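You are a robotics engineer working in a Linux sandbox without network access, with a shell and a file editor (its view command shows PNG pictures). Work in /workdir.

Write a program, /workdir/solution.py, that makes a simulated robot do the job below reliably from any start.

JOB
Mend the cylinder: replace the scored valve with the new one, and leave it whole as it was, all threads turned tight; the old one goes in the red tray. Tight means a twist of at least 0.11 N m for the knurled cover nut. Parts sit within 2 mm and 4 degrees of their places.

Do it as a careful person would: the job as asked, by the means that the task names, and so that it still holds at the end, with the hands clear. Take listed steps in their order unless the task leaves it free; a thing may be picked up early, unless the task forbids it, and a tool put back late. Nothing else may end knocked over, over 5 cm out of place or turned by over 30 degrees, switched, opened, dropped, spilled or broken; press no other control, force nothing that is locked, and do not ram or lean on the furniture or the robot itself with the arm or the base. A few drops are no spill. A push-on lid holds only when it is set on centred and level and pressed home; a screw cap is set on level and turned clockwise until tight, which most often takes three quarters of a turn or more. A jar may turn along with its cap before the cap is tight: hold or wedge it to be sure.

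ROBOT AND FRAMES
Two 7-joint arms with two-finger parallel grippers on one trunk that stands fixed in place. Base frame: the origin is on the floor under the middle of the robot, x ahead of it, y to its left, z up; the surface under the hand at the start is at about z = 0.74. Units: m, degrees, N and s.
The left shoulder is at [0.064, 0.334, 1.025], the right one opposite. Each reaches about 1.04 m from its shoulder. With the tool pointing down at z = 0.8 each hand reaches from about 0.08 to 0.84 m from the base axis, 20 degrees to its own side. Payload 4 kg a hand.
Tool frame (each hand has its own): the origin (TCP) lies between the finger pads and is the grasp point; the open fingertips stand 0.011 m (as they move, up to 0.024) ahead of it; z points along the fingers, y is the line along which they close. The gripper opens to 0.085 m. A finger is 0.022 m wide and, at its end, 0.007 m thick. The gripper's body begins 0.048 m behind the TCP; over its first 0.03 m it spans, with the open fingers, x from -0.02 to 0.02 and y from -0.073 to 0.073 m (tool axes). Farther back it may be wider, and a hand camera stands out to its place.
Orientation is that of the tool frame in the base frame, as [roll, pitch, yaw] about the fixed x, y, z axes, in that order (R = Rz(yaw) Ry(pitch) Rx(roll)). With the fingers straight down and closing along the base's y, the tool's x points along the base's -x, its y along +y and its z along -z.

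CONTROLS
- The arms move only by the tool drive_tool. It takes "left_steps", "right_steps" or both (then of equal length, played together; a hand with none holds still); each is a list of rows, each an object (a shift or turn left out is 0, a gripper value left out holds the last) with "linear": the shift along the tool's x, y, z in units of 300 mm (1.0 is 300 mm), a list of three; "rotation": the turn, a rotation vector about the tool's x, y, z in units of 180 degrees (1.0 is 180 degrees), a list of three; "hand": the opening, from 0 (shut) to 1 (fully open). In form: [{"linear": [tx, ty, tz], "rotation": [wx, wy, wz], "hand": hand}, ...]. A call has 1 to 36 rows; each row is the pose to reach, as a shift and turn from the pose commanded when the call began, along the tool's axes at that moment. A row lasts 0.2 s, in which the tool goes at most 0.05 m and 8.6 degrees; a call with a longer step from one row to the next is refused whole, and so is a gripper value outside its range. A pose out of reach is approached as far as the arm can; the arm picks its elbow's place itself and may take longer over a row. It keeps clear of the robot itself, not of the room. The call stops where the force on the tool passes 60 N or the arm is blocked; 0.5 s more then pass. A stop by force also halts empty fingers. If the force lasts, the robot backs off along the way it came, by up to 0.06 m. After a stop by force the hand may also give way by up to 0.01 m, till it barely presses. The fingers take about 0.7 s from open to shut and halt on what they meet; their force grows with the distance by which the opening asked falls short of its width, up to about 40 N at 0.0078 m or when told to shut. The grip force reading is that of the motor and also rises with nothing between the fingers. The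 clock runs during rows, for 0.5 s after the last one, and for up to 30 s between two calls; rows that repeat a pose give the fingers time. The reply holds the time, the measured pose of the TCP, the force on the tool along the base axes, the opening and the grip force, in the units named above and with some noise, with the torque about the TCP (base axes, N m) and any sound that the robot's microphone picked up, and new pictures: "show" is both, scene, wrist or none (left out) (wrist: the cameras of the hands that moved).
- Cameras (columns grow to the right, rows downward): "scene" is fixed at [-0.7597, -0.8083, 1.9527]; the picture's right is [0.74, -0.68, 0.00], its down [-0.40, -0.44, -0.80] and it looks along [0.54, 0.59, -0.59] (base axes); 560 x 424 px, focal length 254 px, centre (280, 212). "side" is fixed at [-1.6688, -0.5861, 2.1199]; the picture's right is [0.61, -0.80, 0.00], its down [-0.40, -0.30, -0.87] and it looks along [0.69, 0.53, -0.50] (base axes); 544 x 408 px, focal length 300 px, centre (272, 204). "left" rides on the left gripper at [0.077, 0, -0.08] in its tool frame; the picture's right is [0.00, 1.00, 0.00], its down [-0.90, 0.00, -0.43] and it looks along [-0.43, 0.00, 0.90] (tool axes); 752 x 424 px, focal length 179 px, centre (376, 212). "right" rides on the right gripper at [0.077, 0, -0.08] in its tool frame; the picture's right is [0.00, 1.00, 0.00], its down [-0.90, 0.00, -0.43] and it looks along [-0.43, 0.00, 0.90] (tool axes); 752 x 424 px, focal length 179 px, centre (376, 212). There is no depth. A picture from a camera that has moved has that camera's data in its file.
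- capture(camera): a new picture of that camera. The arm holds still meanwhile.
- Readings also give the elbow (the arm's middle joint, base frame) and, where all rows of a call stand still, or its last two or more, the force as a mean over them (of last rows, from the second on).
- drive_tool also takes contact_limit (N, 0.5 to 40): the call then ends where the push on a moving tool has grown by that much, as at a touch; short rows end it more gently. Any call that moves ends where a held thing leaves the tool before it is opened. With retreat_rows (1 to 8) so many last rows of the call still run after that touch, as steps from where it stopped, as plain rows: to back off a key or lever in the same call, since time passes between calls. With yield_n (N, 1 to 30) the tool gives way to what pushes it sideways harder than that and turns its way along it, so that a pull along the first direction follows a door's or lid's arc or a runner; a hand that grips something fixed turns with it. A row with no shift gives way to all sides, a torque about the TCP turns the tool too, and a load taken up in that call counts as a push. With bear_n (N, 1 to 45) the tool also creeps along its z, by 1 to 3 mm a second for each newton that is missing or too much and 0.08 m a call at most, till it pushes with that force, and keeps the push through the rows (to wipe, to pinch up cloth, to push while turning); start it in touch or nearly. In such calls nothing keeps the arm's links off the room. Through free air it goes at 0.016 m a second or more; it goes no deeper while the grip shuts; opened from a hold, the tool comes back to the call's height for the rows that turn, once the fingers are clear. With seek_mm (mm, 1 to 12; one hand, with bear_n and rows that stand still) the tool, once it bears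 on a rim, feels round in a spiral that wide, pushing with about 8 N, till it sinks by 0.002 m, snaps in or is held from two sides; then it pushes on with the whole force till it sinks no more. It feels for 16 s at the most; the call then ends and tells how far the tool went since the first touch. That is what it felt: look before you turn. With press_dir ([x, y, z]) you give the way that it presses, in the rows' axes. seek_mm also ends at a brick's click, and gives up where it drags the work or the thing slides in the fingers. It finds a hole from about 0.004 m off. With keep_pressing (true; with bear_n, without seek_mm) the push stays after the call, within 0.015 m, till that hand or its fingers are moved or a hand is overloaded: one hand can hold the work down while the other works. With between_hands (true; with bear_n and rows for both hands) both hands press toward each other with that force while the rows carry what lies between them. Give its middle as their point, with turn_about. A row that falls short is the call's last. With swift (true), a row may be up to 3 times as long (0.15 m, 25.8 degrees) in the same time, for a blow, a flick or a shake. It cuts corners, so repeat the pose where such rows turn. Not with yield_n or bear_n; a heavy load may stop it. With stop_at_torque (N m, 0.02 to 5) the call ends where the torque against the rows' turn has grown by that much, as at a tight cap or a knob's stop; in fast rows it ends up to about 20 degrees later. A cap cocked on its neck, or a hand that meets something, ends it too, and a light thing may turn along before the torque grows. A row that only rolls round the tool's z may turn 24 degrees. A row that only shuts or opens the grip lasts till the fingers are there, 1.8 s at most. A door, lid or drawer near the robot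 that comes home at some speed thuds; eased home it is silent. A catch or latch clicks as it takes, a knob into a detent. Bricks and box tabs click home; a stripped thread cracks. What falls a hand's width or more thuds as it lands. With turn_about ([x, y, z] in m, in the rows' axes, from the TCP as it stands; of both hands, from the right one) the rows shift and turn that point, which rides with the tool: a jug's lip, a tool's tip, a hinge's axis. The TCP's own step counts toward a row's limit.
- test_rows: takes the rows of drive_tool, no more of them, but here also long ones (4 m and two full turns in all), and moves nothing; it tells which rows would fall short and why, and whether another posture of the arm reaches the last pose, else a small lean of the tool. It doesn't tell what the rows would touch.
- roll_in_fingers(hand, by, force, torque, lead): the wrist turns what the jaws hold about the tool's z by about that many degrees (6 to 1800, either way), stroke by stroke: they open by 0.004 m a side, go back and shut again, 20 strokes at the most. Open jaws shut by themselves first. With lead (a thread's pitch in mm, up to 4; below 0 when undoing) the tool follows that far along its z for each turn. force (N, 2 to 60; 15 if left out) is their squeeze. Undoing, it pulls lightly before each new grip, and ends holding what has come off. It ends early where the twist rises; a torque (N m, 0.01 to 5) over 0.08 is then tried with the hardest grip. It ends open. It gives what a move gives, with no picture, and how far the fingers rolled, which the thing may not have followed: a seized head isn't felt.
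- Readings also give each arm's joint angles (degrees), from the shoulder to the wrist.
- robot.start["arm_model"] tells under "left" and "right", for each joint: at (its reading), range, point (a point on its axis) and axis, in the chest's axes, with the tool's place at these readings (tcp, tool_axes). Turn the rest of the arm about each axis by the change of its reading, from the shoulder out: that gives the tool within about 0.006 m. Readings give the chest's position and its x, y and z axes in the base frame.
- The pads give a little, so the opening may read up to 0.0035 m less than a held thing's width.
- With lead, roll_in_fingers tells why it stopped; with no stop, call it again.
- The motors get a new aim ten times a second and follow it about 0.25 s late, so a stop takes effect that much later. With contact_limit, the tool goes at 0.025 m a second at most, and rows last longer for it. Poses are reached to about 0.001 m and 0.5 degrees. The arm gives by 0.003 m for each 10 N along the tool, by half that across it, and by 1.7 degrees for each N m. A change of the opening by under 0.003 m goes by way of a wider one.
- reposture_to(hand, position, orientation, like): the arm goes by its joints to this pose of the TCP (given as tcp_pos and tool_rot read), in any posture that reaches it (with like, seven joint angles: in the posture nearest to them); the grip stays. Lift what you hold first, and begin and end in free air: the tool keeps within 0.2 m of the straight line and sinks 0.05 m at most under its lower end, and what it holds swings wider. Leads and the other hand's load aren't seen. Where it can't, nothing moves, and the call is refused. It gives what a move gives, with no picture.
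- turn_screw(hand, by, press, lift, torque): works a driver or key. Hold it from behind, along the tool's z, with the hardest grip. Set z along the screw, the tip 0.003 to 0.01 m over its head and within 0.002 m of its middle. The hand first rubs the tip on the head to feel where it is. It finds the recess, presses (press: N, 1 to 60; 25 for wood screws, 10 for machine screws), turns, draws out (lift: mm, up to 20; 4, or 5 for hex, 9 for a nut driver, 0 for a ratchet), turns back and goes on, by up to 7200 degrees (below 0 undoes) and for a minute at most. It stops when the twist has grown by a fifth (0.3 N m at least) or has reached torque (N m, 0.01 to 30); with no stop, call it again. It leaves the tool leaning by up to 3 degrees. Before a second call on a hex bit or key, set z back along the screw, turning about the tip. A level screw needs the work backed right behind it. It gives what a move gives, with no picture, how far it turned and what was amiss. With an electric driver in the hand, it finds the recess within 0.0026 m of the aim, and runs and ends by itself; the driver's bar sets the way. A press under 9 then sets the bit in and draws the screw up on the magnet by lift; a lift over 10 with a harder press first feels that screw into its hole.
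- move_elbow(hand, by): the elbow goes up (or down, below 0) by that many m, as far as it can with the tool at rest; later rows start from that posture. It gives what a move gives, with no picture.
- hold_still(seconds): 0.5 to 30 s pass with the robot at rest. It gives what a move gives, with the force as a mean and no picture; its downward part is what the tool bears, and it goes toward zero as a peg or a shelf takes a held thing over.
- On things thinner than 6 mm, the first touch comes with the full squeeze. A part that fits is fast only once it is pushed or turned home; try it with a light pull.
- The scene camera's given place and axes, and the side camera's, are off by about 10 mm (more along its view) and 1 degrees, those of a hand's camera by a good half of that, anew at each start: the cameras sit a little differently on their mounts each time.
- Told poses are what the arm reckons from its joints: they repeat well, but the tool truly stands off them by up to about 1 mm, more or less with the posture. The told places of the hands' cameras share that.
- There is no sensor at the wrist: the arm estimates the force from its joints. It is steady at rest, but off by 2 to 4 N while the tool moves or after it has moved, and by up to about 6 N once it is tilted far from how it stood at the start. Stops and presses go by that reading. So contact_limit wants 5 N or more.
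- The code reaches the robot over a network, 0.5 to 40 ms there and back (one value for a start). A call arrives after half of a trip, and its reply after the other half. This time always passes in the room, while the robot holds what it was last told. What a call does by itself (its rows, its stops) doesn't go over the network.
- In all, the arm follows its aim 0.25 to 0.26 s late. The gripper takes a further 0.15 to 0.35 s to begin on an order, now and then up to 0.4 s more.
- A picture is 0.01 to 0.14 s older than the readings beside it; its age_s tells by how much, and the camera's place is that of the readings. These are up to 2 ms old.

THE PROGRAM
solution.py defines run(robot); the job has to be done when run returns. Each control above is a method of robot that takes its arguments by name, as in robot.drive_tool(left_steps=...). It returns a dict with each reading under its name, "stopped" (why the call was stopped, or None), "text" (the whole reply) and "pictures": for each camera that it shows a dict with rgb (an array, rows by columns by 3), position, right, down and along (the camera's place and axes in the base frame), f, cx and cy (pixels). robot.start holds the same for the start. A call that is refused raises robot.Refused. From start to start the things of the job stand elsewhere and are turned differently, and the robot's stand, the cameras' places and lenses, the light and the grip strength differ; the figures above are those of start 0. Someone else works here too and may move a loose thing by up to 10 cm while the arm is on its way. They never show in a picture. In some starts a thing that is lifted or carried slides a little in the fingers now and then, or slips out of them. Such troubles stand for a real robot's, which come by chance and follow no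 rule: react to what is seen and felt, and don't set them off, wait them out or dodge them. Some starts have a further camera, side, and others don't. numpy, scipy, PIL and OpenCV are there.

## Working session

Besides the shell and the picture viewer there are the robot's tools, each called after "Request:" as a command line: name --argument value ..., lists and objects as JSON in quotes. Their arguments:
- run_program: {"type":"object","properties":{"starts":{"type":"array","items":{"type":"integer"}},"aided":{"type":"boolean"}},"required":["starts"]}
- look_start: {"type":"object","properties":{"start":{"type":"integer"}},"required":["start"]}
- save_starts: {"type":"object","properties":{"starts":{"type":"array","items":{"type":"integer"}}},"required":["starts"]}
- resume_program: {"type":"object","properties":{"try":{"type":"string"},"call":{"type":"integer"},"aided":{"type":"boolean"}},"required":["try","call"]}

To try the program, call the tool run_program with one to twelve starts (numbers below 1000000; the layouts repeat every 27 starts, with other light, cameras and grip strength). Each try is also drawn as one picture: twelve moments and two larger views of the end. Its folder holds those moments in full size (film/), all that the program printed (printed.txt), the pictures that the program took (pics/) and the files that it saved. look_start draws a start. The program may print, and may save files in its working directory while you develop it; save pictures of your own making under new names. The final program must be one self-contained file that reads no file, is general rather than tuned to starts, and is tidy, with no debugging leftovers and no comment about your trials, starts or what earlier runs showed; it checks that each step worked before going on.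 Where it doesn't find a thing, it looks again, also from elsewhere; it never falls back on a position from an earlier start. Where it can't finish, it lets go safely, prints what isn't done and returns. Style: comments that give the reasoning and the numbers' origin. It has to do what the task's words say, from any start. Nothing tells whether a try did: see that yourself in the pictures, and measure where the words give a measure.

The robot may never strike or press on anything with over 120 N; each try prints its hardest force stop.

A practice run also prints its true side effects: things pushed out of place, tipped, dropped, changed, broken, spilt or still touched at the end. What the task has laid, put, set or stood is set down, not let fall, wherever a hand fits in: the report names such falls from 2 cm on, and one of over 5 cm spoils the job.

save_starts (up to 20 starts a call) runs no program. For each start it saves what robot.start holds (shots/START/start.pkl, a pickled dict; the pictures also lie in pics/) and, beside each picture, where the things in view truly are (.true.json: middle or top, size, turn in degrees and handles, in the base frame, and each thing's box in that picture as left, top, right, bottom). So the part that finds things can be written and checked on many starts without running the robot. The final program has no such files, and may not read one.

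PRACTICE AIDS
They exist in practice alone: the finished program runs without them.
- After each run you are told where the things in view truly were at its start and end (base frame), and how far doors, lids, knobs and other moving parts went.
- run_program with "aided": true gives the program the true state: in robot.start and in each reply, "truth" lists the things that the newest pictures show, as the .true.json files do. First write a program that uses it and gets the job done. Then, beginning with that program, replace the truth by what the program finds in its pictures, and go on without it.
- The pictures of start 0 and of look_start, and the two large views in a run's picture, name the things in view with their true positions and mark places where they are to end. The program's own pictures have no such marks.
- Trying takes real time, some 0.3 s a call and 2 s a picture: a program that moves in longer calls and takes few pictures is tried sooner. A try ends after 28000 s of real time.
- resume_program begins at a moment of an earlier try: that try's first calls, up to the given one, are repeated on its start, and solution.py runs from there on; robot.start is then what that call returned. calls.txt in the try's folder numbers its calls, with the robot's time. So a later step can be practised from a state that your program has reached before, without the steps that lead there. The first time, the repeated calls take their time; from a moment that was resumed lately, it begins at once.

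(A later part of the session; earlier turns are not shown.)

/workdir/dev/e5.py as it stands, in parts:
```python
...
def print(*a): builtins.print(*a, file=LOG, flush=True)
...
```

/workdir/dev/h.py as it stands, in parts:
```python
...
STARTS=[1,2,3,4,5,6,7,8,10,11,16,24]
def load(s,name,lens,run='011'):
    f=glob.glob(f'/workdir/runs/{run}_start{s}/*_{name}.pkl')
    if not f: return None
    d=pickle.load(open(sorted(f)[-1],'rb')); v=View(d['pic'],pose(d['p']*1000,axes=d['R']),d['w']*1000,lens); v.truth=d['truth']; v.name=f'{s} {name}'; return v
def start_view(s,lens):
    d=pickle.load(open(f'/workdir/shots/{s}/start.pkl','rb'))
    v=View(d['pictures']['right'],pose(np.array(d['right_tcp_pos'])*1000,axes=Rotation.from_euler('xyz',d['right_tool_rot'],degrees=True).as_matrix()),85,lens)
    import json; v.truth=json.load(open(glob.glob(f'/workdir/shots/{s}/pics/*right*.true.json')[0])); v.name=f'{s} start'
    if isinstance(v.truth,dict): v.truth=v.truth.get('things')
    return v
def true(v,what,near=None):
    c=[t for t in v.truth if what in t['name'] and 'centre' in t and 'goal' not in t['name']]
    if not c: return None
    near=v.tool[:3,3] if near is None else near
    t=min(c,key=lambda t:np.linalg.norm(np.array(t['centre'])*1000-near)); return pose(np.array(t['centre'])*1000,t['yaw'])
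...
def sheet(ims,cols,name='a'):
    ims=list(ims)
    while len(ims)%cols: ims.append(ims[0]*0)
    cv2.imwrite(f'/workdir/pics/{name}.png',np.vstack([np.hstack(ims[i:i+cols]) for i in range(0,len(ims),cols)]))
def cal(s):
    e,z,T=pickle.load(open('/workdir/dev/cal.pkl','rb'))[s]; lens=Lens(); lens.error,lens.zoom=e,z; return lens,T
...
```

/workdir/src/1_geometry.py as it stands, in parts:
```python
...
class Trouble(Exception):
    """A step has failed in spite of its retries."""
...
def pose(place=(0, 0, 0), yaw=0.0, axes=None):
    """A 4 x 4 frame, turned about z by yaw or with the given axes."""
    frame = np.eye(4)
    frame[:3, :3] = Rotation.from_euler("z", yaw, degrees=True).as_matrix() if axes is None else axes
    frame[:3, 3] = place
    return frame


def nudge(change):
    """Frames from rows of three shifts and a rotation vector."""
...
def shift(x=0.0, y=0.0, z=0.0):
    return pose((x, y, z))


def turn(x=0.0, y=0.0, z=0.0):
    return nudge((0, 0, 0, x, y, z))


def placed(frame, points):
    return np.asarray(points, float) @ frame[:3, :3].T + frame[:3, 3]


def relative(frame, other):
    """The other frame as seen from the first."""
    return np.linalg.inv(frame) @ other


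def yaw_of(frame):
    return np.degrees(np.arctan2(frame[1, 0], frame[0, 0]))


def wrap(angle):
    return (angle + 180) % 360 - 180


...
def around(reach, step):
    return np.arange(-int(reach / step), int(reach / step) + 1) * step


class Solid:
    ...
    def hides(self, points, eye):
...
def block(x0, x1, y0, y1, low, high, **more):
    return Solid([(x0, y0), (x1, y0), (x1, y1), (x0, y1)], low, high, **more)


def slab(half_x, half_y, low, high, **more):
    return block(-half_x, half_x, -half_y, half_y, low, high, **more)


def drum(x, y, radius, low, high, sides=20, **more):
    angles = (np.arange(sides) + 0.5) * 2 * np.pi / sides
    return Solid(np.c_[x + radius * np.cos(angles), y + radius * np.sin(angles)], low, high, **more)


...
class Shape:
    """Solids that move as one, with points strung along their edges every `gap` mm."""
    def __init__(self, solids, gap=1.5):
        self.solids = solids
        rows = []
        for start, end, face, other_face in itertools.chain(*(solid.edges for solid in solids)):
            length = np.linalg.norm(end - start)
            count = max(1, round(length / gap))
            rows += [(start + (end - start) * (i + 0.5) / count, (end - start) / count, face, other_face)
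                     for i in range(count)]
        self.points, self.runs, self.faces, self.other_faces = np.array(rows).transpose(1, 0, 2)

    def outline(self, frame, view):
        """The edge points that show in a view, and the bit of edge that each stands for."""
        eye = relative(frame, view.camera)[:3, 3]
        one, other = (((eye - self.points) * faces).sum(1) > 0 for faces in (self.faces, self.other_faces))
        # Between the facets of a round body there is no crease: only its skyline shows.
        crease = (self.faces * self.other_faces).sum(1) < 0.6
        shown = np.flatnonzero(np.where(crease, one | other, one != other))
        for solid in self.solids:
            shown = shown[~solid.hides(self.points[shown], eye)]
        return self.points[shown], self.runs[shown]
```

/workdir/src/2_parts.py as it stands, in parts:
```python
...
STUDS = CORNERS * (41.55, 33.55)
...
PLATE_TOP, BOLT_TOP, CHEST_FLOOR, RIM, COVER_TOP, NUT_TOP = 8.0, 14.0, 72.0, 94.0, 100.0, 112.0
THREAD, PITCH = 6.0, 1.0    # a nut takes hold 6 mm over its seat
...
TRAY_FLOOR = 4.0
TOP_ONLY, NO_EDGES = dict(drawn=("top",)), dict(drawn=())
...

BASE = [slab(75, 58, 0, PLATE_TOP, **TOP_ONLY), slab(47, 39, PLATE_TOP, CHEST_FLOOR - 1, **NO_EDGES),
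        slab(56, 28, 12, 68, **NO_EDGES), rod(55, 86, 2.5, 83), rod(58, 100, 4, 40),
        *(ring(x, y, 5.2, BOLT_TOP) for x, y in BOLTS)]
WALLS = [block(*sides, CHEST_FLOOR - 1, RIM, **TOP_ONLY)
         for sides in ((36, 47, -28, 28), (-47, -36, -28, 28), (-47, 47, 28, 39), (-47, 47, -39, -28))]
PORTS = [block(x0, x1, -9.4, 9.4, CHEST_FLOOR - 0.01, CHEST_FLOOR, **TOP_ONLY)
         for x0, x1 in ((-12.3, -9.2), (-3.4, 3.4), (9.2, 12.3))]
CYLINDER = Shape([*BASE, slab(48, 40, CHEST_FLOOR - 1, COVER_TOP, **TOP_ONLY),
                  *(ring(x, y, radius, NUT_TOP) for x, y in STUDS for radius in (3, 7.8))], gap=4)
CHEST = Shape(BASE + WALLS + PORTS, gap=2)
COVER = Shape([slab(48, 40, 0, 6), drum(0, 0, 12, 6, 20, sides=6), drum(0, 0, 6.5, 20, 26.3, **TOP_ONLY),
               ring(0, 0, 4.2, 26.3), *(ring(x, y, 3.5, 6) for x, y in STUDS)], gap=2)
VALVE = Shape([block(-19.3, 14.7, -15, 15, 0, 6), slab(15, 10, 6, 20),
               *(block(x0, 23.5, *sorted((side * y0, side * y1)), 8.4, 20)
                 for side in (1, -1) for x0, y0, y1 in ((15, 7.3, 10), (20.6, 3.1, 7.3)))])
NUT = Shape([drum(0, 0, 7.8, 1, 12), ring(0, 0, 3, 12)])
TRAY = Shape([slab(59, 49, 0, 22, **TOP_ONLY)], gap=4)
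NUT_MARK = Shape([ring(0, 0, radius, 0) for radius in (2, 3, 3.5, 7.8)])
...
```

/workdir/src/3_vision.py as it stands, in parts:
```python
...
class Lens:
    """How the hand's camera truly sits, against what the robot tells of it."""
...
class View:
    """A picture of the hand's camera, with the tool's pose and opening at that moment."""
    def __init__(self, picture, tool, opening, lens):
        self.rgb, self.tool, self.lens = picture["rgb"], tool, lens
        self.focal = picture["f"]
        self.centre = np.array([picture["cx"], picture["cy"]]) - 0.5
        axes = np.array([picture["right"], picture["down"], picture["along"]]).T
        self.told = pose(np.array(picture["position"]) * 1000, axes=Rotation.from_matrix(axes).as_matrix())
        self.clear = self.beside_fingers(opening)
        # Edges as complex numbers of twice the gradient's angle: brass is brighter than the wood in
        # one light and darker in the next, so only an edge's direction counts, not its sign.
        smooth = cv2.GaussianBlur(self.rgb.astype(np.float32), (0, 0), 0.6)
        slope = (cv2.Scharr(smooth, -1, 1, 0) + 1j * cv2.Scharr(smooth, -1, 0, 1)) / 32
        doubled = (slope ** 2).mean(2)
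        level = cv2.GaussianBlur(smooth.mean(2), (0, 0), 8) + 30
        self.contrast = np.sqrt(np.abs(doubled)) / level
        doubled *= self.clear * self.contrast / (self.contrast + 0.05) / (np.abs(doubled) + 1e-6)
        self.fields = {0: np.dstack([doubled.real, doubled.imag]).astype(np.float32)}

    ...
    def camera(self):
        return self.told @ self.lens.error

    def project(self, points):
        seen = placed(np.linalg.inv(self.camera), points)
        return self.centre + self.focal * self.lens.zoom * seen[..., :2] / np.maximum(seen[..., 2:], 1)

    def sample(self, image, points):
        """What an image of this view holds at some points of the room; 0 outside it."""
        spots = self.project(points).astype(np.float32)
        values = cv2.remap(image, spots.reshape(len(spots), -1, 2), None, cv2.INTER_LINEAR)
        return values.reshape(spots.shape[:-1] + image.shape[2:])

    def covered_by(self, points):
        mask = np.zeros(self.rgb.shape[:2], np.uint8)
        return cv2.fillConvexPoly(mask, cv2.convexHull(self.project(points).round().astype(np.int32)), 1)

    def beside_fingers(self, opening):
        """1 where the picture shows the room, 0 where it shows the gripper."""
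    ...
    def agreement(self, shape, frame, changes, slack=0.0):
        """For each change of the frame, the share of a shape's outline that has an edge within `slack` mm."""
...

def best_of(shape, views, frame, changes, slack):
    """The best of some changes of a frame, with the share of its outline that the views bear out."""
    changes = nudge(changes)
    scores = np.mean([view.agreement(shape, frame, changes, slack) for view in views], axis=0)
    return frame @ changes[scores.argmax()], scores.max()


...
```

View /workdir/pics/a.png

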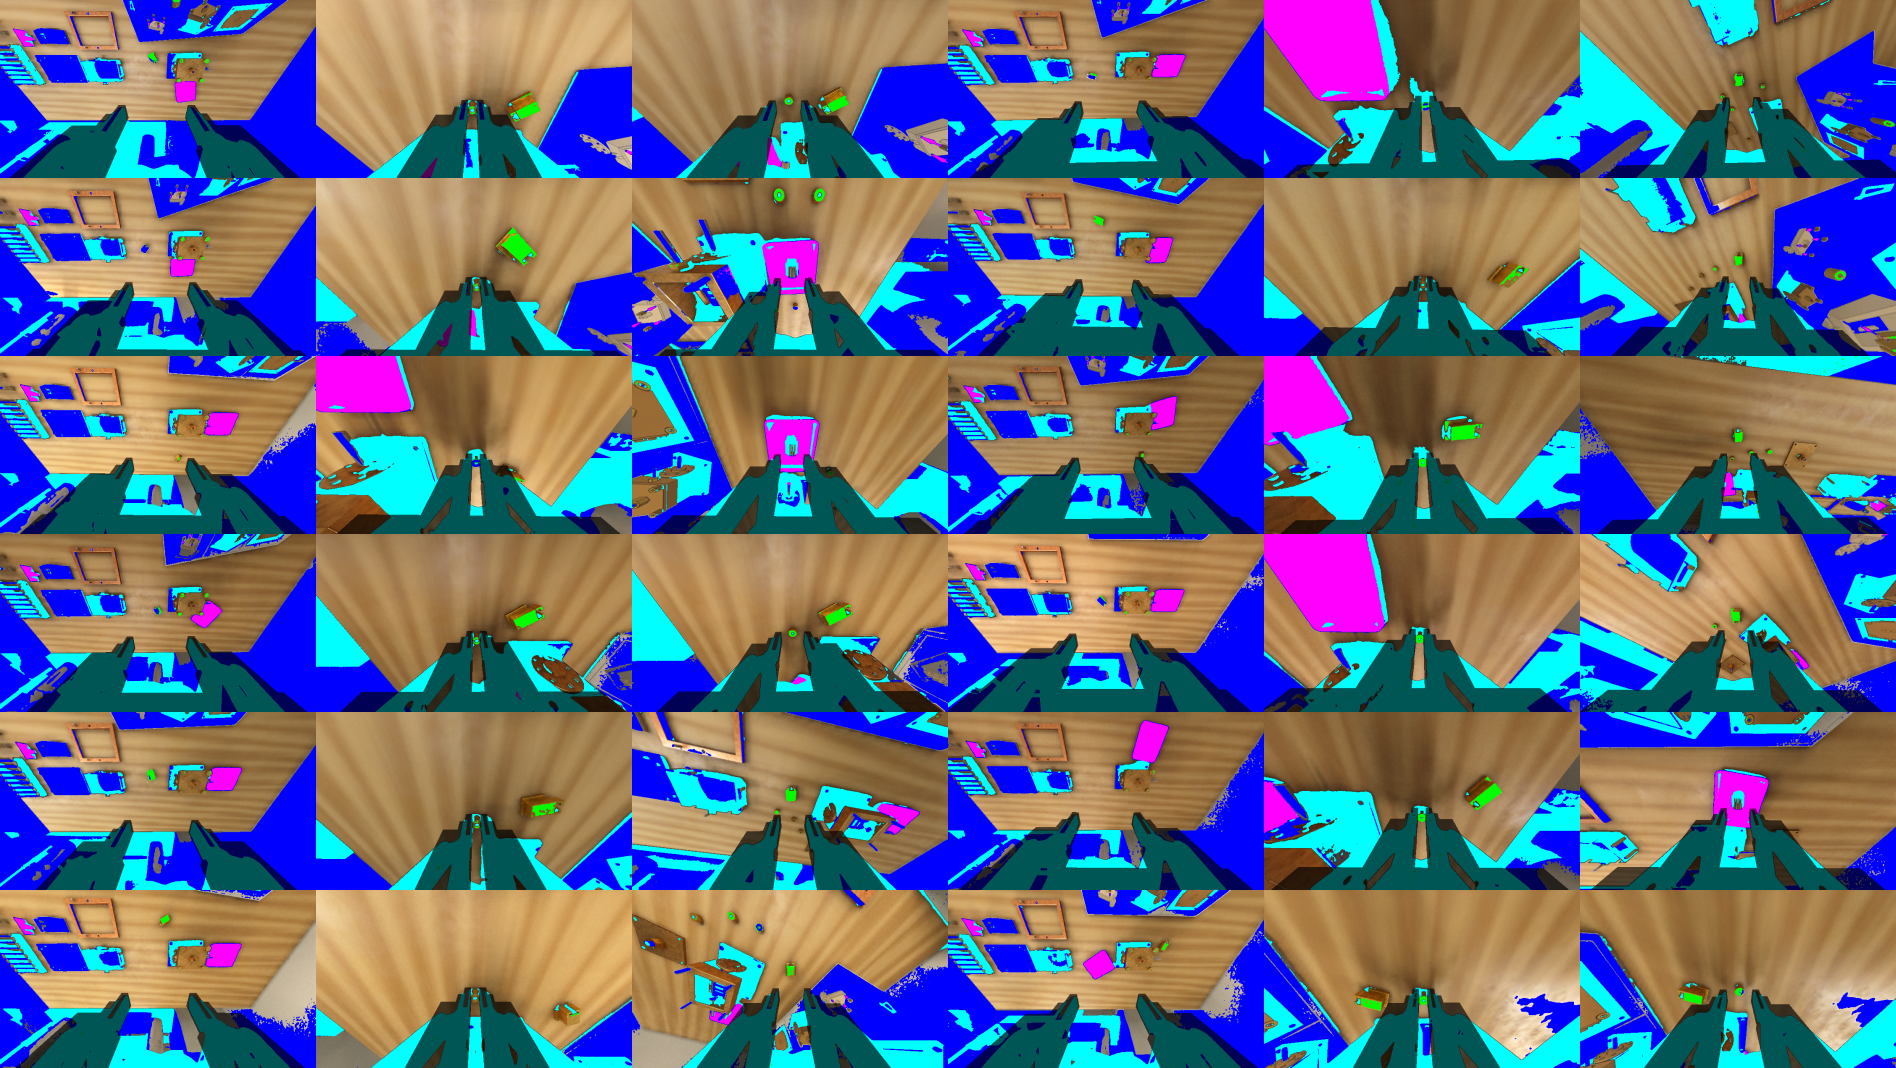

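```bash
cd /workdir && python3 - <<'E'
s=open('src/1_geometry.py').read()
s=s.replace('''def wrap(angle):''','''def tilt_of(frame):
    return np.degrees(np.arccos(np.clip(frame[2, 2], -1, 1)))


def wrap(angle):''')
s=s.replace('''        self.solids = solids
''','''        self.solids = solids
        self.corners = np.vstack([solid.corners for solid in solids])
        self.middle = np.array([0, 0, self.corners[:, 2].max() / 2])
        self.radius = np.linalg.norm(self.corners[:, :2], axis=1).max()
''')
s=s.replace('''    def outline(self, frame, view):''','''    def lowest(self, frame):
        return placed(frame, self.corners)[:, 2].min()

    def outline(self, frame, view):''')
open('src/1_geometry.py','w').write(s)
s=open('src/3_vision.py').read()
s=s[:s.index('def best_of')]
s=s.replace('''        self.clear = self.beside_fingers(opening)
''','''        self.clear = self.beside_fingers(opening)
        self.hsv = cv2.cvtColor(cv2.GaussianBlur(self.rgb.astype(np.float32), (0, 0), 1), cv2.COLOR_RGB2HSV)
''')
s=s.replace("self.contrast = np.sqrt(np.abs(doubled)) / level","self.contrast = (np.sqrt(np.abs(doubled)) / level).astype(np.float32)")
s+='''LEVEL = ("x", "y", "yaw")
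UPRIGHT = LEVEL + ("z",)
ANY_WAY = UPRIGHT + ("roll", "pitch")


def grid(x=(0,), y=(0,), z=(0,), roll=(0,), pitch=(0,), yaw=(0,)):
    return np.array(list(itertools.product(x, y, z, roll, pitch, yaw)), float)


def best_of(shape, views, frame, changes, slack):
    """The best of some changes (base axes, about the shape's middle) of a frame, and its score."""
    changes = nudge((changes.reshape(-1, 3) @ frame[:3, :3]).reshape(-1, 6))
    changes = pose(shape.middle) @ changes @ pose(-shape.middle)
    scores = np.mean([view.agreement(shape, frame, changes, slack) for view in views], axis=0)
    return frame @ changes[scores.argmax()], scores.max()


def score_of(shape, views, frame):
    return best_of(shape, views, frame, grid(), 0)[1]


def fit(shape, views, frame, free=LEVEL, step=1.0):
    """Climb to the nearest pose at which a shape lies on the edges, halving the step as it settles."""
    per_mm = np.degrees(1 / shape.radius)
    steps = grid(**{name: (0, -1, 1) for name in free}) * (1, 1, 1, per_mm, per_mm, per_mm)
    while step >= 0.1:
        for _ in range(4):
            before = frame
            frame, score = best_of(shape, views, frame, steps * step, step)
            if np.allclose(before, frame):
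                break
        step /= 2
    return frame, score


def search(shape, views, guess, reach, step, yaws=(0,), heights=(0,), free=LEVEL, keep=6):
    """Poses of a shape within reach of a guess, with their scores, the best first."""
    # What hides what is worked out once for each tile of 15 x 15 trial places.
    within = around(min(reach, 7 * step), step)
    trials = grid(within, within, heights)
    middle = placed(guess, shape.middle)
    tiles = around(reach + 7 * step, 15 * step)
    found = [best_of(shape, views, pose(middle + (x, y, 0), yaw) @ pose(-middle) @ guess, trials, step)
             for x, y, yaw in itertools.product(tiles, tiles, yaws)]
    found.sort(key=lambda each: -each[1])
    return sorted((fit(shape, views, frame, free, step / 2) for frame, _ in found[:keep]), key=lambda each: -each[1])


def sight_marks(view, cylinder):
    """The cylinder's nut tops and bolt heads that show in a view: (place on it, place in the picture)."""
    # An uncorrected camera can be 20 mm out, so the whole cylinder is matched first.
    frame, _ = search(CYLINDER, [view], cylinder, 21, 3, heights=around(28, 4), free=ANY_WAY)[0]
    eye = relative(frame, view.camera)[:3, 3]
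    body = slab(58, 48, 30, NUT_TOP - 1)
    marks = [(NUT_MARK, (x, y, NUT_TOP)) for x, y in STUDS] + [(BOLT_MARK, (x, y, BOLT_TOP)) for x, y in BOLTS]
    well_clear = cv2.erode(view.clear, np.ones((21, 21)), borderValue=0)
    for shape, mark in marks:
        spot, score = search(shape, [view], frame @ pose(mark), 3, 1, free=("x", "y"))[0]
        if score > 0.25 and view.sample(well_clear, spot[None, :3, 3])[0] and not body.hides(np.array([mark]), eye)[0]:
            yield mark, view.project(spot[:3, 3])


def calibrate(lens, sightings, cylinder):
    """Correct the lens, and return the cylinder's level pose, so that all sightings of marks agree."""
    def errors(unknown):
        lens.error, lens.zoom = nudge(unknown[:6]), 1 + unknown[6] / 100
        frame = cylinder @ pose((unknown[7], unknown[8], 0), unknown[9])
        return np.concatenate([view.project(placed(frame, mark)) - spot for view, mark, spot in sightings])

    result = least_squares(errors, np.zeros(10), loss="soft_l1", f_scale=0.4).x
    if np.median(np.abs(errors(result))) > 0.6:
        raise Trouble("the views of the cylinder don't agree")
    return cylinder @ pose((result[7], result[8], 0), result[9])


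'''
open('src/3_vision.py','w').write(s)
E
cat > dev/u10.py <<'E'
exec(open('dev/h.py').read())
def biased(v,what,off,C,z=None):
    t=true(v,what)
    if t is None: return None
    T=shift(*(C[:3,3]-np.r_[np.round(C[:2,3]/10)*10,740]))@t@shift(*off)
    if z: T[2,3]=z
    return T
print('in hand, z only')
for what,sh,off,names in (('nut',NUT,(0,0,-6),[f'{n}{i}' for n in('hover','held','low','on','off') for i in range(4)]),('new valve',VALVE,(-2.1,0,-10),['new3','new4']),('scored',VALVE,(-2.1,0,-10),['old1','old2','tray0'])):
    E=[]
    for s in STARTS:
        lens,C=cal(s)
        for n in names:
            v=load(s,n,lens)
            if v is None or true(v,what) is None: continue
            T0=biased(v,what,off,C)
            T,q=search(sh,[v],T0,0,1,heights=around(10,.5),free=('z',))[0]
            e=[T[2,3]-T0[2,3],q]; E.append(e)
            if abs(e[0])>2.2: print('  ',s,n,np.round(e,2))
    print(what,len(E),np.mean(E,0),np.std(E,0),np.min(E,0)[-1])
print('on table')
for what,sh,off,names,yaws,z in (('nut',NUT,(0,0,0),['get0','get1','put2','new0','tray0'],(0,),740),('new valve',VALVE,(-2.1,0,0),['new0','new1'],range(0,360,15),740),('scored',VALVE,(-2.1,0,0),['tray1'],range(0,360,15),744),('chest cover',COVER,(0,0,0),['cov5','cov6','cov4'],range(-90,90,10),740),('red tray',TRAY,(0,0,0),['tray0','tray1','survey1'],range(-90,90,10),740)):
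  for n in names:
    E=[]
    for s in STARTS:
        lens,C=cal(s); v=load(s,n,lens)
        if v is None or true(v,what) is None: continue
        T0=biased(v,what,off,C,z)
        r=search(sh,[v],T0@pose((3,-4,0),7),14,2,yaws); T,q=r[0]
        other=[b for a,b in r if abs(wrap(yaw_of(a)-yaw_of(T)))>20]+[0]
        neg=search(sh,[v],pose((330,-420,740)),14,2,yaws)[0][1]
        e=np.r_[relative(T0,T)[:2,3],wrap(yaw_of(T)-yaw_of(T0))*(sh is not NUT),q,q-other[0],neg]; E.append(e)
        if np.abs(e[:3]).max()>2: print('  ',s,n,e)
    print(what,n,len(E),np.mean(E,0),np.std(E,0),'min',np.min(E,0)[3:5],'neg',np.max(E,0)[5].round(2))
E
python3 dev/u10.py; grep -B4 -A1 "snap old0" runs/011_start1/log.txt runs/011_start2/log.txt | cut -c1-200
```

```text
in hand, z only
nut 199 [0.15 0.3 ] [0.6  0.07] 0.14681795239448547
new valve 18 [-0.77  0.22] [0.73 0.06] 0.13405229151248932
scored 28 [-0.45  0.19] [0.53 0.03] 0.13381513953208923
on table
nut get0 9 [ 0.   -0.21  0.    0.7   0.7   0.05] [0.45 0.23 0.   0.04 0.04 0.05] min [0.63 0.63] neg 0.18
nut get1 9 [ 0.12 -0.04  0.    0.7   0.7   0.04] [0.4  0.41 0.   0.05 0.05 0.05] min [0.63 0.63] neg 0.17
nut put2 11 [0.18 0.04 0.   0.67 0.67 0.05] [0.52 0.41 0.   0.04 0.04 0.03] min [0.61 0.61] neg 0.14
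nut new0 9 [0.22 0.33 0.   0.5  0.5  0.1 ] [0.63 0.38 0.   0.15 0.15 0.1 ] min [0.17 0.17] neg 0.29
   3 tray0 [ -6.63 -17.5    0.     0.24   0.24   0.05]
   11 tray0 [-15.36 -11.42   0.     0.     0.     0.  ]
nut tray0 9 [-2.56 -3.16  0.    0.56  0.56  0.1 ] [4.97 6.23 0.   0.25 0.25 0.06] min [0. 0.] neg 0.19
new valve new0 9 [ 0.04 -0.01  0.13  0.35  0.13  0.08] [0.31 0.42 0.71 0.05 0.04 0.06] min [0.28 0.06] neg 0.18
new valve new1 9 [0.14 0.07 0.02 0.39 0.17 0.05] [0.6  0.34 0.41 0.07 0.05 0.06] min [0.27 0.09] neg 0.19
   3 tray1 [-0.5  -2.   -6.17  0.31  0.01  0.04]
   4 tray1 [-0.5   1.88  5.88  0.26  0.04  0.21]
   8 tray1 [  -0.5    -0.25 -179.59    0.28    0.      0.22]
scored tray1 9 [ -0.12  -0.05 -19.98   0.34   0.09   0.15] [ 0.36  0.93 56.5   0.05  0.06  0.1 ] min [0.26 0.  ] neg 0.24
chest cover cov5 9 [ 0.04 -0.58  0.14  0.52  0.3   0.05] [0.31 0.32 0.28 0.13 0.08 0.02] min [0.36 0.19] neg 0.07
chest cover cov6 9 [ 0.06 -0.15 -0.08  0.47  0.25  0.06] [0.23 0.3  0.32 0.07 0.04 0.04] min [0.36 0.2 ] neg 0.15
chest cover cov4 10 [ 0.12 -0.19 -0.06  0.52  0.31  0.03] [0.21 0.31 0.25 0.08 0.05 0.02] min [0.37 0.22] neg 0.06
   2 tray0 [-2.38  0.88  0.18  0.53  0.18  0.08]
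   3 tray0 [ 2.62  0.78 -0.48  0.57  0.18  0.15]
   4 tray0 [ 0.94  2.12 -0.95  0.56  0.17  0.08]
   5 tray0 [ 2.12  1.62 -0.11  0.58  0.22  0.11]
   6 tray0 [ 0.01  2.24 -0.11  0.56  0.16  0.26]
   16 tray0 [2.62 1.12 0.08 0.57 0.23 0.1 ]
red tray tray0 9 [ 1.16  1.12 -0.08  0.56  0.18  0.13] [1.5  0.92 0.42 0.02 0.03 0.06] min [0.52 0.14] neg 0.26
   2 tray1 [ 2.38  1.75 -1.32  0.5   0.12  0.14]
   3 tray1 [ 2.26  0.92 -0.29  0.53  0.12  0.08]
   10 tray1 [ 3.12  1.12 -1.32  0.48  0.11  0.16]
   11 tray1 [-2.13  1.32 -0.2   0.53  0.15  0.  ]
   16 tray1 [2.75 0.88 0.18 0.52 0.11 0.18]
red tray tray1 9 [ 1.04  1.06 -0.33  0.5   0.13  0.12] [1.9  0.43 0.55 0.02 0.02 0.07] min [0.46 0.11] neg 0.21
   4 survey1 [-2.69  2.06 -1.13  0.53  0.26  0.1 ]
   24 survey1 [-0.83 -1.16 -2.81  0.61  0.13  0.27]
red tray survey1 12 [ 0.02  0.68 -0.59  0.66  0.27  0.16] [1.24 1.35 0.95 0.06 0.05 0.06] min [0.53 0.13] neg 0.3
runs/011_start1/log.txt-  err [ 0.4  0.  -0.9]
runs/011_start1/log.txt-  N snap in1 601.6 scored [0.6, -0.526, 0.822] -90.0 0 rel [ 3.6 -0.2 58.3] -180 w 0.0304 0.0 None None
runs/011_start1/log.txt- t 603.7 [0.5996, -0.5229, 0.8477] [-179.8, 0.1, -90.2] F [-1.0, -0.1, 5.7] M [0.12, -0.04, 0.1] w 0.0296 0.1 j [-12.2, 46.2, 14.4, 75.2, -12.1, 59.9, -61.8] stop: None
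runs/011_start1/log.txt- t 605.0 [0.5996, -0.5225, 0.8439] [179.9, 0.1, -90.3] F [-0.4, 0.8, -0.4] M [-0.05, -0.06, 0.02] w 0.0199 24.0 j [-12.2, 46.6, 14.4, 75.2, -12.2, 59.9, -61.9] stop: None
runs/011_start1/log.txt:  N snap old0 605.0 scored [0.6, -0.525, 0.823] -90.0 0 rel [ 2.5 -0.4 20.9] -180 w 0.0199 24.0 None None
runs/011_start1/log.txt- t 608.4 [0.5995, -0.5225, 0.8972] [179.9, 0.1, -90.3] F [0.9, -1.4, -1.5] M [0.25, 0.2, -0.14] w 0.0199 23.5 j [-11.9, 43.1, 15.2, 71.4, -11.3, 67.1, -62.6] stop: None
--
runs/011_start2/log.txt- t 608.1 [0.5504, -0.4723, 0.8467] [-179.8, 0.3, -90.0] F [-1.8, 0.6, 4.3] M [-0.13, 0.09, -0.15] w 0.0296 0.0 j [-1.0, 40.4, 25.6, 90.4, -20.8, 53.8, -56.4] stop: None
runs/011_start2/log.txt-   >> ['head pan, tilt: [-33.3, 39.5]']
runs/011_start2/log.txt- t 609.4 [0.5504, -0.4723, 0.8445] [-179.8, 0.1, -90.0] F [0.0, 1.7, 0.4] M [-0.29, 0.01, -0.26] w 0.02 33.0 j [-0.7, 40.6, 25.7, 90.5, -20.7, 53.5, -56.6] stop: None
runs/011_start2/log.txt-   >> ['head pan, tilt: [-33.3, 39.5]']
runs/011_start2/log.txt:  N snap old0 609.4 scored [0.551, -0.475, 0.822] -90.0 0 rel [ 2.7 -0.5 22.5] -180 w 0.02 33.0 None None
runs/011_start2/log.txt- t 612.7 [0.5501, -0.4716, 0.8973] [-179.8, 0.0, -90.0] F [0.6, 0.8, -2.8] M [-0.18, -0.03, -0.24] w 0.02 32.7 j [0.3, 36.4, 27.4, 87.2, -18.3, 60.6, -58.5] stop: None
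```

```bash
cd /workdir && cat > src/0_head.py <<'E'
"""Mend the steam cylinder: swap its scored slide valve for the new one.

The right hand does all of the work and sees with its own camera:
  1. find the cylinder, and use its nuts and bolts to correct the camera's given place;
  2. undo the four nuts, and lay them and the cover on bare table;
  3. set the scored valve in the red tray, and the new one over the collar of the valve rod;
  4. put the cover back, run the nuts down, and tighten them crosswise.
Every part is looked at just before it is gripped and again once it is let go. One that has been
moved, or has slipped from the fingers, is looked for and picked up anew.

Lengths are in mm and angles in degrees; only the class Arm deals in the robot's own units.
"""

E
cat > src/4_arm.py <<'E'
# ---------------------------------------------------------------- the arm

DOWN = pose(axes=np.diag([-1.0, 1.0, -1.0]))    # fingers down, the camera on the robot's side
SHOULDER = np.array([64.0, -334.0, 1025.0])
TIP = 23.8          # nearly shut fingertips stand this far ahead of the tool's origin
TOUCH = 8.0         # N: twice the error of the force reading on a moving tool
# The hand's bulk in the tool's frame: knuckles, body, wrist and camera.
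HAND = np.vstack([grid((-20, 20), around(66, 22), (-48, -78)), grid((-20, 20), around(44, 22), (-18,)),
                  grid(around(45, 22.5), around(40, 20), (-80, -120, -160, -220)),
                  grid((60, 80, 100), around(24, 24), (-68, -110))])[:, :3]


def hand_at(place, heading):
    """The tool pointing down at a place; at a heading of 180 the camera is on the far side."""
    return pose(place, heading) @ DOWN


def heading_of(tool):
    return np.degrees(np.arctan2(-tool[0, 1], tool[1, 1]))


def wrist_angle(tool):
    """About what the last joint reads at this pose of the tool, with the elbow up."""
    x, y, _ = tool[:3, 3] - SHOULDER
    return wrap(heading_of(tool) - 180 - np.degrees(np.arctan2(y, x)))


class Arm:
    """One arm, its gripper and its camera."""

    def __init__(self, robot, side):
        self.robot, self.side, self.lens = robot, side, Lens()
        self.load = None    # the width of what the fingers hold
        self.note(robot.start)

    def note(self, reply):
        def read(name):
            return np.array(reply[f"{self.side}_{name}"], float)

        axes = Rotation.from_euler("xyz", read("tool_rot"), degrees=True).as_matrix()
        self.tool = pose(read("tcp_pos") * 1000, axes=axes)
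        self.opening = read("gripper_width") * 1000
        self.joints, self.twist = read("joint angles"), read("moment")[2]
        self.stopped = reply.get("stopped") or ""
        # Fingers that are told to shut go on closing once they are empty.
        if self.load and (self.opening < self.load - 6 or "left the tool" in self.stopped):
            self.load = None
            raise Slipped

    def drive(self, rows, **options):
        self.note(self.robot.drive_tool(**{f"{self.side}_steps": rows}, **options))

    def move(self, goal, step=30.0, opening=None, **options):
        """Go straight to a pose by `step` mm a row, turning the way that the wrist has room for."""
        for _ in range(5):
            spin = wrap(self.joints[6] + heading_of(goal) - heading_of(self.tool)) - self.joints[6]
            lean = relative(self.tool, turn(z=-spin) @ goal)[:3, :3]
            lean = Rotation.from_matrix(lean).as_rotvec(degrees=True)
            way = relative(self.tool, goal)[:3, 3]
            count = int(max(np.linalg.norm(way) / step, (abs(spin) + np.linalg.norm(lean)) / 8.4)) + 1
            rows = []
            # 21 rows of 8.4 degrees keep a call's turn under a half, where a rotation vector flips.
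            for share in np.arange(1, min(count, 21) + 1) / count:
                axes = relative(self.tool, turn(z=spin * share) @ self.tool @ turn(*lean * share))[:3, :3]
                rows.append(dict(linear=(way * share / 300).tolist(),
                                 rotation=(Rotation.from_matrix(axes).as_rotvec() / np.pi).tolist()))
            if opening is not None:
                rows[0]["hand"] = opening / 85
            # The last pose is repeated, so that the reading is that of an arm at rest.
            self.drive(rows + rows[-1:] * 2, **options)
            if count <= 21 or self.stopped:
                return

    def reach(self, goal, step=30.0, opening=None, within=5.0):
        """Move through free air, and correct the pose till it is within so many mm."""
        for _ in range(4):
            self.move(goal, step, opening)
            miss = np.linalg.norm(placed(self.tool, (0, 0, TIP)) - placed(goal, (0, 0, TIP)))
            if miss <= within or self.stopped:
                break
        if miss > 10:
            raise Trouble(f"the hand ended {miss:.0f} mm from its goal. {self.stopped}")

    def feel(self, rise, step=2.0, limit=TOUCH):
        """Go up or down gently, till a touch; returns how far short of its goal the tool stayed."""
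        goal = shift(z=rise) @ self.tool
        self.move(goal, step, contact_limit=limit)
        return (goal[2, 3] - self.tool[2, 3]) * np.sign(rise)

    def grip(self, opening):
        if opening:
            self.load = None
        self.drive([dict(hand=opening / 85)])

    def roll_in_fingers(self, by, **options):
        self.load = None
        self.note(self.robot.roll_in_fingers(hand=self.side, by=by, lead=PITCH * np.sign(by), **options))

    def raise_elbow(self):
        """Long rolls swing the elbow out; the camera was corrected, and the arm is truest, with it up."""
        if abs(self.joints[2]) > 35:
            self.note(self.robot.move_elbow(hand=self.side, by=0.3))

    def view_from(self, reply):
        return View(reply["pictures"][self.side], self.tool, self.opening, self.lens)

    def look(self):
        return self.view_from(self.robot.capture(camera=self.side))


E
cat > src/5_table.py <<'E'
# ---------------------------------------------------------------- the table and what lies on it

def colour_against(view, wood):
    """Hue, saturation and brightness measured against the wood's, which cancels light and colour cast."""
    hue, saturation, brightness = view.hsv.transpose(2, 0, 1)
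    return wrap(hue - wood[0]), saturation / wood[1], brightness / wood[2]


def brassy(hue, saturation, brightness):
    return (hue > 5) & (hue < 30) & (saturation > 0.7) & (brightness > 0.4)     # 10 degrees yellower


def red(hue, saturation, brightness):
    return (np.abs(hue + 36) < 16) & (saturation > 0.6) & (brightness > 0.3)


def dark(hue, saturation, brightness):
    return brightness < 0.55


class Part:
    """A loose part, and where it was last seen or laid."""

    reach = width = 0.0     # it is gripped with the tool this far over its underside, at this opening
    spins = (0, 180)        # headings of the hand on it
    yaws = (0,)             # turns to try when looking for it
    lies = ()               # other ways than upright in which it comes to rest
    colour = None

    def __init__(self, name, frame=None):
        self.name, self.frame = name, frame
        self.home = None    # its place on the cylinder
        self.fitted = False

    @property
    def middle(self):
        return placed(self.frame, self.shape.middle)


# `seen` is the score from which a shape counts as found: about half of what the part itself gives,
# and above what wood grain and shadows give.

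class Nut(Part):
    shape, seen, colour = NUT, 0.36, staticmethod(brassy)
    reach, width, spins = TIP + 1.8, 14.8, range(0, 360, 20)
    lies = (turn(y=90),)


class Cover(Part):
    shape, seen = COVER, 0.24
    reach, width, spins = TIP + 7.5, 24.0, (90, 270)    # by the flats of its boss
    yaws = range(-90, 90, 10)


class Valve(Part):
    shape, seen, colour = VALVE, 0.22, staticmethod(brassy)
    reach, width = TIP + 10, 20.0                       # by its block, over the foot
    yaws = range(0, 360, 15)
    lies = (turn(x=110), turn(x=-110), turn(x=180), turn(y=-107))


class ScoredValve(Valve):
    seen, colour = 0.2, staticmethod(dark)


class Tray(Part):
    shape, seen, colour = TRAY, 0.33, staticmethod(red)
    yaws = range(-90, 90, 10)


class Table:
    """A plan of the table round the cylinder: where it is bare, and how high things stand on it."""

    CELL = 4.0

    def __init__(self, cylinder, views):
        self.cylinder, self.level = cylinder, cylinder[2, 3]
        across = around(420, self.CELL)
        self.cells = cylinder[:3, 3] + grid(across, across)[:, :3].reshape(len(across), -1, 3)
        self.bare = np.full(self.cells.shape[:2], 0.49)     # how sure; what is unseen isn't trusted
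        colours = np.vstack([view.sample(view.hsv, self.cells)[view.sample(view.clear, self.cells) == 1]
                             for view in views])
        self.wood = np.median(colours[colours[:, 1] > 0.3], axis=0)

    def under(self, corners, margin=0.0):
        """The cells below some corners, or within a margin of them."""
        spots = ((corners - self.cells[0, 0])[:, 1::-1] / self.CELL).round().astype(np.int32)
        mask = cv2.fillConvexPoly(np.ones(self.bare.shape, np.uint8), cv2.convexHull(spots.copy()), 0)
        return cv2.distanceTransform(mask, cv2.DIST_L2, 5) * self.CELL <= margin

    def known(self, parts):
        """The corners of the cylinder's solids, and of each part."""
        return ([placed(self.cylinder, solid.corners) for solid in CYLINDER.solids]
                + [placed(part.frame, part.shape.corners) for part in parts])

    def learn(self, view, parts):
        """Note where a view shows plain wood. Newer views count for more, since things get moved."""
        hue, saturation, brightness = colour_against(view, self.wood)
        smooth = cv2.GaussianBlur(view.contrast, (0, 0), 1) < 0.05
        plain = smooth & (np.abs(hue) < 12) & (saturation > 0.4) & (brightness > 0.4)
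        covered = cv2.dilate(sum(view.covered_by(corners) for corners in self.known(parts)), np.ones((7, 7)))
        shown = view.sample(view.clear * (covered == 0), self.cells) == 1
        self.bare += 0.4 * shown * (view.sample(plain.astype(np.float32), self.cells) - self.bare)
        for corners in self.known(parts):
            if corners[:, 2].min() < self.level + 5:
                self.bare[self.under(corners, 14)] = 1

    def heights(self, parts, strangers=True):
        """How high over the table things stand in each cell."""
        heights = np.zeros(self.bare.shape)
        if strangers:
            # Only the wood that joins up round the cylinder is table. Anything else is taken for 55 mm
            # high at its rim and as steep as a leaflet on its stand, which rises by 2 in 1.
            patches, _ = ndimage.label(ndimage.median_filter(self.bare, 3) > 0.5)
            other = patches != patches[len(patches) // 2, len(patches) // 2]
            heights = other * (55 + 2.1 * self.CELL * ndimage.distance_transform_edt(other))
        studs = [drum(x, y, 2.5, RIM, NUT_TOP) for x, y in STUDS]
        for frame, solids in [(self.cylinder, CHEST.solids + studs)] + [(p.frame, p.shape.solids) for p in parts]:
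            for solid in solids:
                corners = placed(frame, solid.corners)
                heights = np.maximum(heights, self.under(corners) * (corners[:, 2].max() - self.level))
        return heights

    def clearance(self, heights, points):
        """The least gap between some points and what stands on the table."""
        near = (heights > 0) & (np.linalg.norm((self.cells - points.mean(0))[..., :2], axis=2) < 200)
        gaps = points[:, None] - self.cells[near]
        gaps[..., 2] = np.maximum(gaps[..., 2] - heights[near], 0)
        return np.sqrt((gaps ** 2).sum(2).min(initial=1e4))

    def room(self, parts):
        """How far each cell is from the nearest thing."""
        return ndimage.distance_transform_edt(self.heights(parts) == 0) * self.CELL

    def free_place(self, parts, radius, near):
        """The bare place nearest to a point with so much room round it, or failing that the roomiest."""
        def away(point):
            return np.linalg.norm((self.cells - point)[..., :2], axis=2)

        # Nearer to the shoulder than 320 mm the arm is folded too tightly to turn the hand freely;
        # 135 mm from the cylinder's middle the gripper's body passes its corners.
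        handy = (away(SHOULDER) > 320) & (away(SHOULDER) < 620) & (away(self.cylinder[:3, 3]) > 135)
        behind = np.maximum(self.cells[..., 0] - self.cylinder[0, 3], 0)
        cost = away(near) + 3 * behind + 100 * np.maximum(radius - self.room(parts), 0)
        return self.cells[handy][cost[handy].argmin()]

    def patches_of(self, part, views, others, count=4):
        """The places whose colour is most like a part's, on whatever it may have come to lie."""
        ground = self.cells + self.heights(others, strangers=False)[..., None] * (0, 0, 1)
        tops = ground + 1.6 * part.shape.middle
        votes = sum(view.sample(part.colour(*colour_against(view, self.wood)) * view.clear, tops) for view in views)
        votes /= np.maximum(sum(view.sample(view.clear, tops) for view in views), 2)
        for other in others:
            if other.colour is part.colour:
                votes[self.under(placed(other.frame, other.shape.corners), 4)] = 0
        # A patch of the part's own size stands out against its surroundings.
        size = 0.45 * part.shape.radius / self.CELL
        likeness = cv2.GaussianBlur(votes, (0, 0), size) - cv2.GaussianBlur(votes, (0, 0), 2 * size)
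        peaks = (likeness == ndimage.maximum_filter(likeness, int(4 * size) + 3)) & (likeness > 0.05)
        return ground[peaks][np.argsort(-likeness[peaks])[:count]]


E
python3 - <<'E'
s=open('/workdir/src/2_parts.py').read()
s=s.replace('''TRAY = Shape([slab(59, 49, 0, 22, **TOP_ONLY)], gap=4)''','''TRAY = Shape([slab(57, 47, 0, TRAY_FLOOR, **NO_EDGES), *walls(57, 47, 3, 0, 22)], gap=4)''')
s=s.replace('''WALLS = [block(*sides, CHEST_FLOOR - 1, RIM, **TOP_ONLY)
         for sides in ((36, 47, -28, 28), (-47, -36, -28, 28), (-47, 47, 28, 39), (-47, 47, -39, -28))]
''','')
s=s.replace("BASE + WALLS + PORTS","BASE + PORTS + walls(36, 28, 11, CHEST_FLOOR - 1, RIM)")
s=s.replace('''BASE = [''','''def walls(x, y, thick, low, high):
    far_x, far_y = x + thick, y + thick
    return [block(*sides, low, high, **TOP_ONLY) for sides in
            ((x, far_x, -y, y), (-far_x, -x, -y, y), (-far_x, far_x, y, far_y), (-far_x, far_x, -far_y, -y))]


BASE = [''')
open('/workdir/src/2_parts.py','w').write(s)
E
cat > dev/u11.py <<'E'
exec(open('dev/h.py').read())
ims=[]
for s in STARTS:
    t0=time.time(); l0,C0=cal(s); lens=Lens(); V=[start_view(s,lens)]+[load(s,n,lens) for n in ('survey0','survey1','survey2','cal1','cal2','cal3','cal4','cal5')]
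    C=search(CYLINDER,V[:1],pose((520,-400,740)),300,6,yaws=range(0,180,15),keep=12,free=UPRIGHT)[0][0]; C[2,3]=740
    S=[(v,*m) for v in V[1:] for m in sight_marks(v,C)]; C=calibrate(lens,S,C)
    q=[score_of(CYLINDER,V,C@turn(z=a)) for a in (0,180)]; C=C@turn(z=180*np.argmax(q))
    tb=Table(C,V); new,tray=Valve('new'),Tray('tray'); out=[]
    for p,w in((new,'new valve'),(tray,'red tray')):
        g=tb.patches_of(p,V,[Cover('c',C@shift(z=94))]); T=[t for t in (true(v,w) for v in V) if t is not None][0]; T[2,3]=740; out+=[len(g),(g[0]-T[:3,3]).round()]; p.frame=T
    for v in V: tb.learn(v,[new,tray])
    P=[new,tray]
    for k in range(5):
        p=Nut('n') if k<4 else Cover('c'); p.frame=pose(tb.free_place(P,p.shape.radius+(32 if k<4 else 18),C[:3,3]),90); P.append(p)
    H=tb.heights(P)
    print(s,relative(C0,C)[:2,3],np.round(q,2),len(S),*out,round(time.time()-t0))
    im=cv2.applyColorMap(np.clip(np.sqrt(H)*18,0,255).astype(np.uint8),cv2.COLORMAP_TURBO)[::-1,::-1]; ims.append(cv2.resize(im,None,fx=2,fy=2,interpolation=0))
sheet(ims,4)
E
python3 dev/u11.py
```

```text
1 [-0.    0.02] [0.51 0.59] 49 4 [6. 5. 0.] 1 [-10.  -3.   0.] 5
2 [0.02 0.  ] [0.47 0.55] 48 4 [-2.  4.  0.] 1 [ 1. -3.  0.] 4
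3 [-0.09 -0.11] [0.48 0.56] 47 4 [-2.  4.  0.] 1 [-5.  1.  0.] 5
4 [-0.03 -0.01] [0.42 0.51] 49 2 [-1.  2.  0.] 1 [-2. -7.  0.] 5
5 [-0.01  0.02] [0.48 0.57] 47 3 [1. 0. 0.] 1 [ 1. -6.  0.] 5
6 [-0.04  0.01] [0.46 0.55] 49 3 [-2.  1.  0.] 1 [ 1. -4.  0.] 5
7 [ 0.   -0.02] [0.49 0.56] 47 4 [-3.  0.  0.] 1 [-3. -4.  0.] 5
8 [-0.04 -0.02] [0.48 0.57] 49 2 [2. 4. 0.] 1 [1. 1. 0.] 5
10 [-0.09  0.06] [0.43 0.51] 47 4 [-1.  0.  0.] 1 [ 2. -5.  0.] 5
11 [-0.04  0.  ] [0.44 0.51] 50 3 [-2.  2.  0.] 1 [4. 2. 0.] 5
16 [-0.11 -0.02] [0.46 0.55] 49 1 [ 3. -0.  0.] 1 [ 1. -5.  0.] 5
24 [-0.06 -0.11] [0.45 0.54] 48 3 [-3. -2.  0.] 1 [-5.  6.  0.] 5
```

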